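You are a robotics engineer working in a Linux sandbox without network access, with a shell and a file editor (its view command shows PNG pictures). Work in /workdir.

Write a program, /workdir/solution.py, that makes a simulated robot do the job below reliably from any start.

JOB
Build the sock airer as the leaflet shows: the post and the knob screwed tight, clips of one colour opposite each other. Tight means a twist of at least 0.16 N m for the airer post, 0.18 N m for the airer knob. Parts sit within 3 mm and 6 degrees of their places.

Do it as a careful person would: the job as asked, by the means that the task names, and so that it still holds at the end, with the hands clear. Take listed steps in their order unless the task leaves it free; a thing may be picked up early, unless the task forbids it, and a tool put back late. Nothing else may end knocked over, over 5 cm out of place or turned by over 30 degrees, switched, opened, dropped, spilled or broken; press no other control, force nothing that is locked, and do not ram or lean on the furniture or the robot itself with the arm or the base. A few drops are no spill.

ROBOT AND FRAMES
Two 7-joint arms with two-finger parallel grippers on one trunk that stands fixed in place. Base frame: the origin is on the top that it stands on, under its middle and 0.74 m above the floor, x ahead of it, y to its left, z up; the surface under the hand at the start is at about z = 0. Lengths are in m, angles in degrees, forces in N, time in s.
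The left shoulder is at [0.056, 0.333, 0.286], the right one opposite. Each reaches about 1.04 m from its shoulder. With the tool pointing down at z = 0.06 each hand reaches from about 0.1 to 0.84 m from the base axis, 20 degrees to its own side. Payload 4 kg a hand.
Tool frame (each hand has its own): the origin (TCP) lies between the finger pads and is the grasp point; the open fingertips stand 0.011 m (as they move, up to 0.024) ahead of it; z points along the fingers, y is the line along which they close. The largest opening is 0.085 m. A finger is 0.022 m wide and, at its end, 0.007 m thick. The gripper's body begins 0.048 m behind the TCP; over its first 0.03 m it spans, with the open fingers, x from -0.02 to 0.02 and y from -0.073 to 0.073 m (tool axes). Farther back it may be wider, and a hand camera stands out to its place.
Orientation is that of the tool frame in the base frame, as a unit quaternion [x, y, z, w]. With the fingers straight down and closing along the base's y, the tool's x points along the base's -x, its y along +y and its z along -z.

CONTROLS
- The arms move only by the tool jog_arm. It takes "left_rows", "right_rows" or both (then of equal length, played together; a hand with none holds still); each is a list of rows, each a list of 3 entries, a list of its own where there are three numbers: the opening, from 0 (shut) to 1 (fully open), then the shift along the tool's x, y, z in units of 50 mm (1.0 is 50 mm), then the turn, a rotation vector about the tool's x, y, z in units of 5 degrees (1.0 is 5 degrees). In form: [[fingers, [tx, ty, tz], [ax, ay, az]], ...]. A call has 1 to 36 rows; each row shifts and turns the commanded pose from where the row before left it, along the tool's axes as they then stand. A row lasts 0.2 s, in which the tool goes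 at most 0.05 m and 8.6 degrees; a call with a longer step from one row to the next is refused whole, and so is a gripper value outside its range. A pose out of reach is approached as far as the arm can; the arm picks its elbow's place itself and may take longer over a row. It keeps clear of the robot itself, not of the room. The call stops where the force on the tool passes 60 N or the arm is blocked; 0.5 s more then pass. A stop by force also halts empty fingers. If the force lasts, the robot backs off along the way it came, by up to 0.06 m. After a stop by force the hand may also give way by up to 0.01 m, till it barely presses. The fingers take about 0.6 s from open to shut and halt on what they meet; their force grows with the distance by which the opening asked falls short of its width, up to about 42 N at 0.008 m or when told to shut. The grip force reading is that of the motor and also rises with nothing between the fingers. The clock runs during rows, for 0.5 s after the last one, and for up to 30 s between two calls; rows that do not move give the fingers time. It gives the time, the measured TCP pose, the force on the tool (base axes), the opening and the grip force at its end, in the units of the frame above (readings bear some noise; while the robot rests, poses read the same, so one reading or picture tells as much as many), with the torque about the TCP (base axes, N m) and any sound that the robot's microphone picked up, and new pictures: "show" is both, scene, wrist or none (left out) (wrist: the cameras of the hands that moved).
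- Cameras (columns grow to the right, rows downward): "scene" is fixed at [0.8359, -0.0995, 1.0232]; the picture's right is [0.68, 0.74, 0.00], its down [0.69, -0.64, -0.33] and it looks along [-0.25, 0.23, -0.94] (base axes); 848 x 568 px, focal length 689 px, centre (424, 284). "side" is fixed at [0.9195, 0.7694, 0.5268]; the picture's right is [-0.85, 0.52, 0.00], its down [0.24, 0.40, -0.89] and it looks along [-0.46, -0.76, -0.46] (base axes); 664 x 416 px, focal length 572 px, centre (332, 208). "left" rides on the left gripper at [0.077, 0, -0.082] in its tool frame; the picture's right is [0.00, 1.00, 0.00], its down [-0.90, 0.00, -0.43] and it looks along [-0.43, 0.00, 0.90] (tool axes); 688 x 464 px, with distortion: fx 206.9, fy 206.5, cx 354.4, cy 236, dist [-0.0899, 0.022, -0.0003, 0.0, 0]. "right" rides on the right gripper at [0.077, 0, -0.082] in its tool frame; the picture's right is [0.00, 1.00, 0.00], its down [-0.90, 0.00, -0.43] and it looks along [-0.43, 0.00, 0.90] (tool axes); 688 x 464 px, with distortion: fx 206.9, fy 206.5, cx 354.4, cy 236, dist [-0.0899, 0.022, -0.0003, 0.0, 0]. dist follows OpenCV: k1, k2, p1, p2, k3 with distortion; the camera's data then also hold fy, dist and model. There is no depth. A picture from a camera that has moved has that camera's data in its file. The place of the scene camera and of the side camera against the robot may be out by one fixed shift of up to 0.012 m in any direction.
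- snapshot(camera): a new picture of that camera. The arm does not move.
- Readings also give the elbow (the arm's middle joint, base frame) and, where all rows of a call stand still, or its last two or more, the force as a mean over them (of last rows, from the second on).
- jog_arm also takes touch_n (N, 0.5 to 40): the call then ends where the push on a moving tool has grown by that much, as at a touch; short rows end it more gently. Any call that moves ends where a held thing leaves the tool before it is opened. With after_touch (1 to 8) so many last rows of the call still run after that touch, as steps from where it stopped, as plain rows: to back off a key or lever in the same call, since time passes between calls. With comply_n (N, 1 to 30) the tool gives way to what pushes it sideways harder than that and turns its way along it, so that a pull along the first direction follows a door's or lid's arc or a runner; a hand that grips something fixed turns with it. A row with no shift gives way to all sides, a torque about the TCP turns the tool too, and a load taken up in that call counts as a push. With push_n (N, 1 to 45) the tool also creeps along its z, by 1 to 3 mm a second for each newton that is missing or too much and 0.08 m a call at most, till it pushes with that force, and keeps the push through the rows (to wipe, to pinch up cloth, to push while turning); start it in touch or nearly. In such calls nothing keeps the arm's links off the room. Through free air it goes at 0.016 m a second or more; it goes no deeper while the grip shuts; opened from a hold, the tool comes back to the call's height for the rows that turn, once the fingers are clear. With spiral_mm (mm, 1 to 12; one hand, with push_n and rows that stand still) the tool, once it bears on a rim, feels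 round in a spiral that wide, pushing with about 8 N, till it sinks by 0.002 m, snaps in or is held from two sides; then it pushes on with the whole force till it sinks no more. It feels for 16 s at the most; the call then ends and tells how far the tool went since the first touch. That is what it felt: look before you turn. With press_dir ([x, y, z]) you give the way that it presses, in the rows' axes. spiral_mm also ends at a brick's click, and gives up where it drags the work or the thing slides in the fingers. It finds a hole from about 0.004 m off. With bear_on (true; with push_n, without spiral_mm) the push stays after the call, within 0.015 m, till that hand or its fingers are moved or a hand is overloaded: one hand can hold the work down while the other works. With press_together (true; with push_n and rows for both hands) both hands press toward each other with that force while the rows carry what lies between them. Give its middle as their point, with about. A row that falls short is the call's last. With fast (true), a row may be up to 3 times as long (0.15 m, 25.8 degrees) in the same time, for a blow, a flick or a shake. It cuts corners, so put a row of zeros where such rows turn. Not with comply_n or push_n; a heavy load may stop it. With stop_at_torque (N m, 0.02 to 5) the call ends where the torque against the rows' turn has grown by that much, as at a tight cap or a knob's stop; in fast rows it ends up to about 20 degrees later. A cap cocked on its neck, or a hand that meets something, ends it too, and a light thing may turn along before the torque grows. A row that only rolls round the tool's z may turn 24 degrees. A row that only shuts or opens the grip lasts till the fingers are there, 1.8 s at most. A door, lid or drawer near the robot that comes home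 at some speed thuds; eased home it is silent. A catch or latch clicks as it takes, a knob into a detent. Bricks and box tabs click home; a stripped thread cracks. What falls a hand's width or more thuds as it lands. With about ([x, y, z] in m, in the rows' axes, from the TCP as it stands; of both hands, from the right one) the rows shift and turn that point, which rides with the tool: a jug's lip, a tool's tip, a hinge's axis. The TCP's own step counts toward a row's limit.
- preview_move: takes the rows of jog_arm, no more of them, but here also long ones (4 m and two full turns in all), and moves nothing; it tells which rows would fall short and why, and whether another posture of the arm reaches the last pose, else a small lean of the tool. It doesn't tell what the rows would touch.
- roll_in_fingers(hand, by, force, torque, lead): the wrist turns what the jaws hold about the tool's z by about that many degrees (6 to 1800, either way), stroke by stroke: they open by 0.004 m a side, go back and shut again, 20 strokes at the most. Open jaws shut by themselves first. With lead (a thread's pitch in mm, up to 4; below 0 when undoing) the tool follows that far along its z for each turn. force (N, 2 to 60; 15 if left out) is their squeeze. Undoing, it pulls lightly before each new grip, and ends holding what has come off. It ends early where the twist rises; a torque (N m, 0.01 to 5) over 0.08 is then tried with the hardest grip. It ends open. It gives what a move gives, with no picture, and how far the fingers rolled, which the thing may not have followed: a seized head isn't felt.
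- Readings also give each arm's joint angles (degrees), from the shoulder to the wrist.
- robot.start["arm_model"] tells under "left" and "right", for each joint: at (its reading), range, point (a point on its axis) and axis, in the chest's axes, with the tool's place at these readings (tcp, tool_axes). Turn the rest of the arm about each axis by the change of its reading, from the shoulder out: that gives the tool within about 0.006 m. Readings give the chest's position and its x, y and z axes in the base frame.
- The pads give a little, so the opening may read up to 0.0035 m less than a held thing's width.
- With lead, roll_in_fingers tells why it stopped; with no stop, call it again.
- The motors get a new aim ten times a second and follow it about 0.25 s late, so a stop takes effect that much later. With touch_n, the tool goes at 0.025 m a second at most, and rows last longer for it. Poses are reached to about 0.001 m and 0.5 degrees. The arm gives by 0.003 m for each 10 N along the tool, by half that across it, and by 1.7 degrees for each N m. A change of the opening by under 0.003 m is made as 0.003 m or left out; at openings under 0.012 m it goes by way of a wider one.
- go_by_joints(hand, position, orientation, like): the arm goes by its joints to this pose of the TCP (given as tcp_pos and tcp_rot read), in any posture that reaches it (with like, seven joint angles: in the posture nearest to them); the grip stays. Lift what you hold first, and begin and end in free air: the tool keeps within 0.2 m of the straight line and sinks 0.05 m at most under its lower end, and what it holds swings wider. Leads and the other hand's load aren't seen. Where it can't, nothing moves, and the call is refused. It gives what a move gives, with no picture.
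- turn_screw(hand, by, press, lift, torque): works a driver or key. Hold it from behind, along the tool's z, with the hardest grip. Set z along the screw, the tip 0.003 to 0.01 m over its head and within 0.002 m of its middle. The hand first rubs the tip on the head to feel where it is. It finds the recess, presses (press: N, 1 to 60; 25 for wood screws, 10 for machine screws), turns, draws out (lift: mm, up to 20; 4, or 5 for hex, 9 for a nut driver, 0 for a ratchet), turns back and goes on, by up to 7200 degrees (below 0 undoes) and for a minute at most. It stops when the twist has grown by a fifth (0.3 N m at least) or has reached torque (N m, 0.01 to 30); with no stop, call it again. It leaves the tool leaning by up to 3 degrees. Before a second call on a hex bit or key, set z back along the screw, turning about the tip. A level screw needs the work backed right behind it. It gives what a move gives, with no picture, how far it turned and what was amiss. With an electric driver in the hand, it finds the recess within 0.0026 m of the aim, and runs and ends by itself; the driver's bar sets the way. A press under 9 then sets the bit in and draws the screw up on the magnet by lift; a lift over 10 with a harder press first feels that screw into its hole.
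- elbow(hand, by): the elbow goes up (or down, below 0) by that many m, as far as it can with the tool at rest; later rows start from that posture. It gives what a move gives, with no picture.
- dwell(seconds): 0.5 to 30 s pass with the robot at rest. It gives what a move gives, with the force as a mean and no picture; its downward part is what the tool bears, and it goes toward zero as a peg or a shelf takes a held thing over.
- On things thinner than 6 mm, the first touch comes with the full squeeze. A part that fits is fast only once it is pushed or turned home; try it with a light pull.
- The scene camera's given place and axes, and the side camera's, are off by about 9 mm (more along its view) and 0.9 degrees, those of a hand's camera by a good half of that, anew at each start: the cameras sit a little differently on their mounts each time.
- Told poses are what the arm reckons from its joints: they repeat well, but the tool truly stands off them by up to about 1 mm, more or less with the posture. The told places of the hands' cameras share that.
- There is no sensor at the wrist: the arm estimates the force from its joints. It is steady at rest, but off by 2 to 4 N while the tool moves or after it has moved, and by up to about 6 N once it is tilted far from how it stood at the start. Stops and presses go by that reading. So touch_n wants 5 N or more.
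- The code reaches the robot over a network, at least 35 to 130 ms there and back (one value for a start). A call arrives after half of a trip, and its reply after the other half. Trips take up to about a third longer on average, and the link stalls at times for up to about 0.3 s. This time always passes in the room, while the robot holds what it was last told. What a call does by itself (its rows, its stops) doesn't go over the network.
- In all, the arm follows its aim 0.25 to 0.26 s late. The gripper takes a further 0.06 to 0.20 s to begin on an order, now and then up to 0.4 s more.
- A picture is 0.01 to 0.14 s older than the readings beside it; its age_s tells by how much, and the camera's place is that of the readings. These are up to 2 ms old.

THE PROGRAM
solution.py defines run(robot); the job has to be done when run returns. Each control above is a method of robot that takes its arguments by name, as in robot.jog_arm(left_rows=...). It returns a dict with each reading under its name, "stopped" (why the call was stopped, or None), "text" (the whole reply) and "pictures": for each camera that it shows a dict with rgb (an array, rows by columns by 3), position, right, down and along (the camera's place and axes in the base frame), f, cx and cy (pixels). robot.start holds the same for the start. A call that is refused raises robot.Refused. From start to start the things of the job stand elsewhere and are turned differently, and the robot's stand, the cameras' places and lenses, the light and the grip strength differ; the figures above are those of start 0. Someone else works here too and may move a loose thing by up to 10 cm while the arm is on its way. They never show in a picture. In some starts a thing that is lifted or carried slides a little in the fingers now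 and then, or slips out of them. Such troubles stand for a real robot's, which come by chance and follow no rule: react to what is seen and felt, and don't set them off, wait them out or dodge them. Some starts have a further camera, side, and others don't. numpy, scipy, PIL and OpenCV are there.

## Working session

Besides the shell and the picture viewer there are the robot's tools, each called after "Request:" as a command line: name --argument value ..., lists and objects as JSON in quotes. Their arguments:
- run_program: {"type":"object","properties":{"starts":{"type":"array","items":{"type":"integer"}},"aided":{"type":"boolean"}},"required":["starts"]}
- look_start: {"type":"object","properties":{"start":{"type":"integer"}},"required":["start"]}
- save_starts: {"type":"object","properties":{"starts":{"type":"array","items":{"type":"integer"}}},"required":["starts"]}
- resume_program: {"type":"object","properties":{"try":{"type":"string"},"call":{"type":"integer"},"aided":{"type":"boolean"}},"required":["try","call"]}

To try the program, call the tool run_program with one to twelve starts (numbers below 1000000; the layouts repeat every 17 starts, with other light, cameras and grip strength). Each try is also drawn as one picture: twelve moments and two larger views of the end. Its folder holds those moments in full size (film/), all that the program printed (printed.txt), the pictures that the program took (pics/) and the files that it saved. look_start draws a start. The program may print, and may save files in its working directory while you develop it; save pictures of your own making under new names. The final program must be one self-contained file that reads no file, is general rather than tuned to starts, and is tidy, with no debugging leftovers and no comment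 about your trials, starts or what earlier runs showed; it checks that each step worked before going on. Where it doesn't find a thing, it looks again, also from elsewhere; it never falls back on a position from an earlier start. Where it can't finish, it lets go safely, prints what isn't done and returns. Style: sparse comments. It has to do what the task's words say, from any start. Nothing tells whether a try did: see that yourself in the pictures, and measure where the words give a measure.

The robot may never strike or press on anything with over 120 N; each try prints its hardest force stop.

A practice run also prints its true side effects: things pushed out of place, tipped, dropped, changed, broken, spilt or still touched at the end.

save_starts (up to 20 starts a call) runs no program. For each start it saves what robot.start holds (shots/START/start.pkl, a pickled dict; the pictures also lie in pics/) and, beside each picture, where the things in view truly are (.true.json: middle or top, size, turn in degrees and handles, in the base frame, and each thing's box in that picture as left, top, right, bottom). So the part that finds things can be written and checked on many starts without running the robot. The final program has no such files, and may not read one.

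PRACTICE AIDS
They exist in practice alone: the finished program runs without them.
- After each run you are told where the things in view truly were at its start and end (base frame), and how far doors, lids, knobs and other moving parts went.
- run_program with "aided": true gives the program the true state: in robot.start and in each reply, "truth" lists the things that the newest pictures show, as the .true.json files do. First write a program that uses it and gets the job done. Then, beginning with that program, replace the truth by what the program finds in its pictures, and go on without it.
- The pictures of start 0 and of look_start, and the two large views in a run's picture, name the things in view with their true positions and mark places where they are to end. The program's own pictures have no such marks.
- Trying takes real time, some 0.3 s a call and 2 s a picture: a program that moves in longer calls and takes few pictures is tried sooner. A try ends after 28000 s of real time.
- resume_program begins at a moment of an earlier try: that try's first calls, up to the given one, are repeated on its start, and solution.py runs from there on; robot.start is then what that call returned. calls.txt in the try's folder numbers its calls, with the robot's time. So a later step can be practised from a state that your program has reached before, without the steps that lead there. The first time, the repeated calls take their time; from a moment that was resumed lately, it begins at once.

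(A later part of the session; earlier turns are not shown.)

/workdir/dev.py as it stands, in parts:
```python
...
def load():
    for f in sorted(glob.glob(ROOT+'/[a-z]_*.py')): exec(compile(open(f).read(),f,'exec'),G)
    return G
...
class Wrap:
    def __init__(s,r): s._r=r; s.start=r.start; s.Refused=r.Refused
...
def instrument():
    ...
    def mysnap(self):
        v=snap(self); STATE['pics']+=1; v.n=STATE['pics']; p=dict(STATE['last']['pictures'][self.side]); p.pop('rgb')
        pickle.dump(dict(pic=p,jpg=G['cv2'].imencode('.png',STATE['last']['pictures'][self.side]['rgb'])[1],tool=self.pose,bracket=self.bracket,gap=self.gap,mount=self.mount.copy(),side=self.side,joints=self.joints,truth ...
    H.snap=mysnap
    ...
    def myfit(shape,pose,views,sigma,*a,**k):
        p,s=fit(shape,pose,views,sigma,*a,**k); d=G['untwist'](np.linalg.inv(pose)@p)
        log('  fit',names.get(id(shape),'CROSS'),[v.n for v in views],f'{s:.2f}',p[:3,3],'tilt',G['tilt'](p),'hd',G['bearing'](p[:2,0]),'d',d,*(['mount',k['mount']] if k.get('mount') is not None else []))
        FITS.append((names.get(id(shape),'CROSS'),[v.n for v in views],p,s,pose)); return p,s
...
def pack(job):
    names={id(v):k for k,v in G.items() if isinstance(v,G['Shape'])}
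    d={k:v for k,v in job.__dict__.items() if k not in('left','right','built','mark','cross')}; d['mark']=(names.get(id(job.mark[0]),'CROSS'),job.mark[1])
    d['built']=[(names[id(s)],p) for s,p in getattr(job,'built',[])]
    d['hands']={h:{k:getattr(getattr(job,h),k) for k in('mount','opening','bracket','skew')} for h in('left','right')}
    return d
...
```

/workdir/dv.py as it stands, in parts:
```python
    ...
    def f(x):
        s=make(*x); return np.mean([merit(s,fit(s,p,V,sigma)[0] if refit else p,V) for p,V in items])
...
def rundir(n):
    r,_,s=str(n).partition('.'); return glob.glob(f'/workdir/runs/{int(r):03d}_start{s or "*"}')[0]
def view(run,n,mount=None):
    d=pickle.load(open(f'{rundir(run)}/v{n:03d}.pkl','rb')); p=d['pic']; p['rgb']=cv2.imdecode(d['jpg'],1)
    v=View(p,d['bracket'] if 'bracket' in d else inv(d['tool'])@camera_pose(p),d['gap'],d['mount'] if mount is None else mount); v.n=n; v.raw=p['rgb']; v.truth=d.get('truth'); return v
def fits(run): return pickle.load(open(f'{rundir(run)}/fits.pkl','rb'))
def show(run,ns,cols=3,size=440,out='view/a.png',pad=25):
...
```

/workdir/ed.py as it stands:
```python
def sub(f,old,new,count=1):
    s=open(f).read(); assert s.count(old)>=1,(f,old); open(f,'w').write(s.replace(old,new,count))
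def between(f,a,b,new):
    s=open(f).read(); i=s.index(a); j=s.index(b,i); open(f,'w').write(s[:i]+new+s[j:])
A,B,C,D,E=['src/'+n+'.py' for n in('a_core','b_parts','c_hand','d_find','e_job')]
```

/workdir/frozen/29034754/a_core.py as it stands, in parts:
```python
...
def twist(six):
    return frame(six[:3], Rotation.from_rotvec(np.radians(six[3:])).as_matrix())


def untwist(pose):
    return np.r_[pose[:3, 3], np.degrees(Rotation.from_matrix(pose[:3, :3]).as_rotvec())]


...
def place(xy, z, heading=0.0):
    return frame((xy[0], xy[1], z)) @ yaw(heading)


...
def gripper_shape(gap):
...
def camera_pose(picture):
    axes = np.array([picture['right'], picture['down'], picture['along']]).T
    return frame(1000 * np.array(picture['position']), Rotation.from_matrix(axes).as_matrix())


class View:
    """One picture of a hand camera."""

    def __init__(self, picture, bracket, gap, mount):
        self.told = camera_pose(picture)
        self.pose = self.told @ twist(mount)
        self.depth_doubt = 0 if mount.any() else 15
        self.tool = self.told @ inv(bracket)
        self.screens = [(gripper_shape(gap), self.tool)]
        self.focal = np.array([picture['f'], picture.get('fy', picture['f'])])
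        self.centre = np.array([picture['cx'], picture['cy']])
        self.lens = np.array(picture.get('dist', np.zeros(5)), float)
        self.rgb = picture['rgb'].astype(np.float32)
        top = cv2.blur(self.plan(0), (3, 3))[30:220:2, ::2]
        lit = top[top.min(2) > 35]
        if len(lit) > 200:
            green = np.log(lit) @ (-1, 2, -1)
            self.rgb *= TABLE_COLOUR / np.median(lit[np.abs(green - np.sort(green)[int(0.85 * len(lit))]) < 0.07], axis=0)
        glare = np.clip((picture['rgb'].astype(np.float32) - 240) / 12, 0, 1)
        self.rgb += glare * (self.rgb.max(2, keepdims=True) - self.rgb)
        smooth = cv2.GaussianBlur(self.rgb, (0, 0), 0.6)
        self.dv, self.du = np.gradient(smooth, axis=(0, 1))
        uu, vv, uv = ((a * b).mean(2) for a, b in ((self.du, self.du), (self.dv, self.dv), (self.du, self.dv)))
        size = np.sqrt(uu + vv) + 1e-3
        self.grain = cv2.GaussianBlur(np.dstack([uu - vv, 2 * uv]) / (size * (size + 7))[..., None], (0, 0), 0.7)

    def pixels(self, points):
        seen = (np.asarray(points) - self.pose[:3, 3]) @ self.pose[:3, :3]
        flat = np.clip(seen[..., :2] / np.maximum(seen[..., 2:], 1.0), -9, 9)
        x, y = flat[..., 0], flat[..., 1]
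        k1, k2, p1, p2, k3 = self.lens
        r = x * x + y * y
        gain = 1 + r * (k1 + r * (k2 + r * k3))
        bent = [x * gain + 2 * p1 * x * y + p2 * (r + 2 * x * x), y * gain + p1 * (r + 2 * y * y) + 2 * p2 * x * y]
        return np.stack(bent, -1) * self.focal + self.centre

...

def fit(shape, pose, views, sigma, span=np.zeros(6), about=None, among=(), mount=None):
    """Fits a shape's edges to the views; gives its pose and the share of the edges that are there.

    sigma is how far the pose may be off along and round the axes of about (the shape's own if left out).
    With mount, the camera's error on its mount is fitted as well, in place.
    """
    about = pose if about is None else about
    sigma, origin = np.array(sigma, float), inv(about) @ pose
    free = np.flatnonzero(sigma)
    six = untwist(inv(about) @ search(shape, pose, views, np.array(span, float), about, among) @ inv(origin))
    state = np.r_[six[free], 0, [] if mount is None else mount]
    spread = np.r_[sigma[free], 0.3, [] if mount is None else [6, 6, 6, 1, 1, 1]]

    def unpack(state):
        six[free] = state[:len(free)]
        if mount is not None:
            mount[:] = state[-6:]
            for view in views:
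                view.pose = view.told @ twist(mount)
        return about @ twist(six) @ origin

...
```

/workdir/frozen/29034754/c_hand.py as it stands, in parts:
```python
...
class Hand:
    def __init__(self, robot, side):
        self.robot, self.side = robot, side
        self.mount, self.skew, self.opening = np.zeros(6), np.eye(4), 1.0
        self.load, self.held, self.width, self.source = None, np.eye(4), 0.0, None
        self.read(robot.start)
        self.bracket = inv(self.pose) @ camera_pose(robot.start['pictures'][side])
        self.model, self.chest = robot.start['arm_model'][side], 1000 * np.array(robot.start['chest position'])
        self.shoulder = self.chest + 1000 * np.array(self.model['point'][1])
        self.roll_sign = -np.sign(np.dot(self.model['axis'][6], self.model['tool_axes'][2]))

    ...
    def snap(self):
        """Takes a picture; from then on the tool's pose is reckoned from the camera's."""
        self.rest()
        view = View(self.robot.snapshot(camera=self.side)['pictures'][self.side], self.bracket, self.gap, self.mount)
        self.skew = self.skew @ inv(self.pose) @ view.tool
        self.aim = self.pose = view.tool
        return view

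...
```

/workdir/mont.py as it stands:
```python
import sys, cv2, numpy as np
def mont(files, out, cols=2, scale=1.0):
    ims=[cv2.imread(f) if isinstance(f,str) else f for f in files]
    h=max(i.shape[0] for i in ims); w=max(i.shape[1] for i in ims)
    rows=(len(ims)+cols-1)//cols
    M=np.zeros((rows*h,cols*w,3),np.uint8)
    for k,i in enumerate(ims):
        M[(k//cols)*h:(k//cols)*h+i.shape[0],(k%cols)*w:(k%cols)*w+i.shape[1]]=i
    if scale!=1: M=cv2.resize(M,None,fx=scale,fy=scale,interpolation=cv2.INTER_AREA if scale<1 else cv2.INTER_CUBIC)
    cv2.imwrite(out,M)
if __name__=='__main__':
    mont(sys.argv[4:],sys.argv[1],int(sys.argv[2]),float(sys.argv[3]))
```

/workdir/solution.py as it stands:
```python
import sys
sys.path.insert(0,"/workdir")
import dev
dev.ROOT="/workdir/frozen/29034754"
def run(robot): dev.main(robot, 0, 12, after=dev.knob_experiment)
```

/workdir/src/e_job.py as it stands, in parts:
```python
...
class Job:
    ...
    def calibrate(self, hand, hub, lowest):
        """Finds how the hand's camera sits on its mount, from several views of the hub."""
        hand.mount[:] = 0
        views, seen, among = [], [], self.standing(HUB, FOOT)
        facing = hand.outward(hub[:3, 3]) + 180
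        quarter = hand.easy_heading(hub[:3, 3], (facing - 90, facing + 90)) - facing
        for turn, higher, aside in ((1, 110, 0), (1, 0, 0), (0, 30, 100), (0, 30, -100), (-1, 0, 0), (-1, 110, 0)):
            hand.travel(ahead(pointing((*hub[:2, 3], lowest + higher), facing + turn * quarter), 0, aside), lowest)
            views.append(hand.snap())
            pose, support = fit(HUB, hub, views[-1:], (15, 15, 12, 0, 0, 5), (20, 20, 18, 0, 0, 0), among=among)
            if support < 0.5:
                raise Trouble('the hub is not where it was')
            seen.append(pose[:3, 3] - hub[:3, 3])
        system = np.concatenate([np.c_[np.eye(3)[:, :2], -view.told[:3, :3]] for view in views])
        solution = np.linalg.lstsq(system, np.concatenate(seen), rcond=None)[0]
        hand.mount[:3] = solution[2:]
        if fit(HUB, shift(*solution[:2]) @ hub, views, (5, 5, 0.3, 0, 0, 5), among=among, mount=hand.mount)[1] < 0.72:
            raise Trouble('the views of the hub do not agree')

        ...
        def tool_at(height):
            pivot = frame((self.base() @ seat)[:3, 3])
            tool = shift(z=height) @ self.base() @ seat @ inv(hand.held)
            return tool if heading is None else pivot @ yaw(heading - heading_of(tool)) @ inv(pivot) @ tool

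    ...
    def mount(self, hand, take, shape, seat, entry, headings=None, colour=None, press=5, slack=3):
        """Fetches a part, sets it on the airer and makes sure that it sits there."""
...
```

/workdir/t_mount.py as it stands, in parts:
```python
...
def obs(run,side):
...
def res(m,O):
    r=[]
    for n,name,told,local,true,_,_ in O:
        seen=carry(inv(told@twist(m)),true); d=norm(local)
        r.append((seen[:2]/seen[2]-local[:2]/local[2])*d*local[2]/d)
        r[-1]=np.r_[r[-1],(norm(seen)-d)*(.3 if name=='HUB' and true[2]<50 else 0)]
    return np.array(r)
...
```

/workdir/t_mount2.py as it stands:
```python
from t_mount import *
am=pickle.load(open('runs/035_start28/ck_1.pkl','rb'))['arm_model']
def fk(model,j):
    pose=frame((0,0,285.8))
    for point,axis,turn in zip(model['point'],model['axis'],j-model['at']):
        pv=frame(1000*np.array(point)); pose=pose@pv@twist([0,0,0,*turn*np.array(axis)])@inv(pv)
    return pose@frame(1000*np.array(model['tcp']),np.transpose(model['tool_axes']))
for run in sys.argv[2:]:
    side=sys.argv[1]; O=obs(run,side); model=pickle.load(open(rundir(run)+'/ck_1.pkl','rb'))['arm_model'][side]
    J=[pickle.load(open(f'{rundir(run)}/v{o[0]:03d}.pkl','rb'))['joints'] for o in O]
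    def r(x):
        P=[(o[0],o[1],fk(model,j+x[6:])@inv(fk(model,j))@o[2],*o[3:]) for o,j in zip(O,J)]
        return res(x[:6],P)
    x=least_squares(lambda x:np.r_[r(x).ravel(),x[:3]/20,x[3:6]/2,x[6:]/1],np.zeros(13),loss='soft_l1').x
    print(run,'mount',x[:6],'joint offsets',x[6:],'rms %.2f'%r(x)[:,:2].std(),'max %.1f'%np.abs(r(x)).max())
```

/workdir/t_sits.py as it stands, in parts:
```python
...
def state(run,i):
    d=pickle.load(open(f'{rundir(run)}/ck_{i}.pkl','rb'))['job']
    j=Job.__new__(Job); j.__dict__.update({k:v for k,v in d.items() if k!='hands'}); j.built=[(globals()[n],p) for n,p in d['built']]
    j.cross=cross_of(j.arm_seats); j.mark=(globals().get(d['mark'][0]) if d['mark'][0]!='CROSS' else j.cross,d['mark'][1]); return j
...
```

```bash
cd /workdir
python3 - <<'E'
from ed import *
between(A,"    def __init__(self, picture, bracket, gap, mount):","        self.focal =",'''    def __init__(self, picture, hand):
        self.told, self.joints, self.tool_at = camera_pose(picture), hand.joints, hand.pose_at
        self.allow_for(hand.errors)
        self.depth_doubt = 0 if hand.errors.any() else 15
        self.tool = self.pose @ inv(hand.bracket @ twist(hand.errors[:6]))
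        self.screens = [(gripper_shape(hand.gap), self.tool)]
''')
sub(A,"    def pixels(self, points):",'''    def allow_for(self, errors):
        """errors: how the camera is off on its mount (six numbers), then how the joints' readings are (seven)."""
        self.pose = self.tool_at(self.joints + errors[6:]) @ inv(self.tool_at(self.joints)) @ self.told @ twist(errors[:6])

    def pixels(self, points):''')
sub(A,"among=(), mount=None):","among=(), errors=None):")
sub(A,"    With mount, the camera's error on its mount is fitted as well, in place.","    The errors of the camera and the arm, if given, are fitted as well, in place.")
sub(A,"[] if mount is None else mount]","[] if errors is None else errors]")
sub(A,"[] if mount is None else [6, 6, 6, 1, 1, 1]]","[] if errors is None else [6] * 3 + [0.6] * 3 + [0.15] * 7]")
sub(A,"""        if mount is not None:
            mount[:] = state[-6:]
            for view in views:
                view.pose = view.told @ twist(mount)
""","""        if errors is not None:
            errors[:] = state[-len(errors):]
            for view in views:
                view.allow_for(errors)
""")
sub(C,"self.mount, self.skew, self.opening = np.zeros(6)","self.errors, self.skew, self.opening = np.zeros(13)")
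sub(C,"[self.side], self.bracket, self.gap, self.mount)","[self.side], self)")
sub(E,'''        """Finds how the hand's camera sits on its mount, from several views of the hub."""
        hand.mount[:] = 0''','''        """Finds the errors of the hand's camera and arm from several views of the hub."""
        hand.errors[:] = 0''')
sub(E,"hand.mount[:3] = solution[2:]","hand.errors[:3] = solution[2:]")
sub(E,"mount=hand.mount)","errors=hand.errors)")
sub('dev.py',"mount=self.mount.copy()","mount=self.errors.copy()")
sub('dev.py',"*(['mount',k['mount']] if k.get('mount') is not None else [])","*(['mount',k['errors']] if k.get('errors') is not None else [])")
sub('dev.py',"for k in('mount','opening'","for k in('errors','opening'")
between('dv.py',"    v=View(p,d['bracket']","def fits(run)","""    h=Hand.__new__(Hand); h.model=pickle.load(open(f'{rundir(run)}/ck_0.pkl','rb'))['arm_model'][d['side']]; h.chest=np.array([0,0,285.8])
    m=d['mount'] if mount is None else mount; h.errors=np.r_[m,np.zeros(13-len(m))]; h.bracket,h.gap,h.joints=d['bracket'],d['gap'],d['joints']
    v=View(p,h); v.n=n; v.raw=p['rgb']; v.truth=d.get('truth'); v.side=d['side']; return v
""")
E
cat > t_cal5.py <<'E'
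from t_mount import *
import re
for run in sys.argv[2:]:
    side=sys.argv[1]; F=fits(run); cal=[f for f in F if f[0]=='HUB' and len(f[1])>=5][side=='left']
    O=obs(run,side); V=[view(run,o[0]) for o in O]
    def ev(x):
        P=[]
        for o,v in zip(O,V): v.allow_for(np.r_[np.zeros(6),x[6:]]); P.append((o[0],o[1],v.pose,*o[3:]))
        r=res(x[:6],P); return 'rms %.2f max %.1f'%(r[:,:2].std(),np.abs(r[:,:2]).max())
    used=np.r_[untwist(inv(O[-1][2])@O[-1][6]),np.zeros(7)]
    x=np.r_[used[:3],np.zeros(10)]; t=time.time()
    p,s=fit(HUB,cal[4],[view(run,n,np.zeros(6)) for n in cal[1]],(5,5,.3,0,0,5),among=[(POST,place(cal[4][:2,3],28))] if side=='left' else [],errors=x)
    print(run,'old',ev(used),'new',ev(x),'%.2f'%s,x,'%.1fs'%(time.time()-t))
E
python3 t_cal5.py right 35.28 35.22 35.24 35.26 35.31 35.34 35.35; python3 t_cal5.py left 35.28 35.22 35.24 35.26 35.31 35.34 35.35
```

```text
35.28 old rms 1.78 max 6.5 new rms 0.77 max 2.1 1.00 [-1.71  0.17 -5.21 -0.31 -0.16 -0.08  0.    0.02 -0.23  0.01  0.39 -0.18 -0.  ] 0.9s
35.22 old rms 0.37 max 0.8 new rms 0.94 max 2.3 1.00 [-2.74 -4.53  1.84 -0.29 -0.34  0.15 -0.    0.07 -0.07 -0.08 -0.07  0.   -0.02] 0.8s
35.24 old rms 0.51 max 1.0 new rms 0.48 max 1.2 1.00 [-1.55 -3.69 -7.15 -0.5   0.56  0.34 -0.   -0.06 -0.05  0.01  0.03 -0.05 -0.  ] 0.8s
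35.26 old rms 0.38 max 1.3 new rms 0.77 max 1.5 1.00 [ 2.2  -2.88  4.97 -0.45 -0.22  0.59 -0.    0.06 -0.08  0.01 -0.01  0.03 -0.04] 0.8s
35.31 old rms 0.43 max 1.1 new rms 1.00 max 2.0 1.00 [ 1.69  2.42  5.63 -0.48  0.27  0.11  0.   -0.2   0.05 -0.05  0.03  0.01  0.  ] 0.8s
35.34 old rms 0.78 max 1.5 new rms 0.69 max 1.7 1.00 [ 2.05 -5.16 -0.49 -0.04  0.23  0.28 -0.   -0.22  0.05 -0.03 -0.    0.01 -0.01] 0.8s
35.35 old rms 0.67 max 1.4 new rms 0.89 max 2.2 1.00 [ 2.42  1.65  8.97  0.01 -0.02  0.53  0.01  0.01  0.09 -0.11  0.02  0.06 -0.03] 0.8s
35.28 old rms 0.58 max 1.3 new rms 1.11 max 2.2 0.90 [-1.47  7.44 -7.87  0.03  0.14  0.36  0.01 -0.1   0.18 -0.01  0.01  0.05  0.02] 0.9s
35.22 old rms 0.57 max 1.3 new rms 0.93 max 2.4 0.91 [ 1.57  2.43 -0.94  0.41 -0.51 -0.3   0.01  0.    0.08  0.08  0.01  0.06 -0.  ] 0.8s
35.24 old rms 0.71 max 1.5 new rms 0.56 max 1.5 0.91 [ 1.09 -3.34 -2.35  0.02 -0.01 -0.23 -0.    0.02 -0.05  0.09  0.01  0.04 -0.01] 0.8s
35.26 old rms 0.71 max 1.4 new rms 0.51 max 1.3 0.92 [ 4.47 -0.93 -0.81 -0.05 -0.22 -0.29  0.01  0.04  0.05  0.11  0.03  0.04 -0.01] 0.8s
35.31 old rms 0.72 max 1.4 new rms 0.86 max 1.6 0.89 [ 0.74  4.07  5.36 -0.18 -0.24  0.78 -0.   -0.07 -0.07 -0.11  0.01  0.06  0.05] 0.8s
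35.34 old rms 0.44 max 1.1 new rms 0.50 max 1.2 0.89 [ 4.04 -0.07 10.27  0.2  -0.14  0.36 -0.    0.02 -0.02 -0.    0.01 -0.02  0.03] 0.8s
35.35 old rms 0.51 max 1.1 new rms 0.68 max 1.6 0.91 [-2.06 -4.69 -4.96 -0.25  0.09 -0.   -0.   -0.02 -0.03 -0.01 -0.    0.14 -0.  ] 0.9s
```

```bash
cd /workdir; ls; wc -l src/*.py; cat stub.sh; cat build.py
```

```text
__pycache__
build.py
cal0.py
cal1.py
cols.pkl
dev.py
devlib.py
dv.py
ed.py
fix0_left.npy
fix0_right.npy
frozen
index.pkl
kin.py
lay.py
lg.sh
m0_right.npy
mont.py
pics
runs
shots
sim1.py
solution.py
src
src_v1
src_v2
src_v3
src_v4
start0
stat1.py
stub.sh
sv.py
t_22.py
t_bal.py
t_c3.py
t_cal.py
t_cal2.py
t_cal3.py
t_cal4.py
t_cal5.py
t_cap.py
t_cols.py
t_cols2.py
t_foot.py
t_index.py
t_knob.py
t_knob2.py
t_knob3.py
t_knob4.py
t_lay.py
t_mount.py
t_mount2.py
t_posterr.py
t_share.py
t_sits.py
t_spot.py
t_thread.py
t_tint.py
tru.py
view
vis0.py
yaws.py
  388 src/a_core.py
   36 src/b_parts.py
  213 src/c_hand.py
  136 src/d_find.py
  498 src/e_job.py
 1271 total
#!/bin/bash
# freezes src for a dev run and writes the stub
d=/workdir/frozen/$(date +%d%H%M%S); mkdir -p $d; cp /workdir/src/*.py $d
cat > /workdir/solution.py <<E2
import sys
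sys.path.insert(0,"/workdir")
import dev
dev.ROOT="$d"
def run(robot): dev.main(robot${1:+, $1})
E2
# joins src/*.py into one self-contained file
import glob,re,sys
s=''.join(open(f).read() for f in sorted(glob.glob('/workdir/src/[a-z]_*.py')))
s=re.sub(r'(?m)^ *note\(.*\)\n','',s)
s=s.replace("except Trouble as trouble:\n                if attempt","except Trouble:\n                if attempt")
open(sys.argv[1] if len(sys.argv)>1 else '/workdir/solution.py','w').write(s)
```

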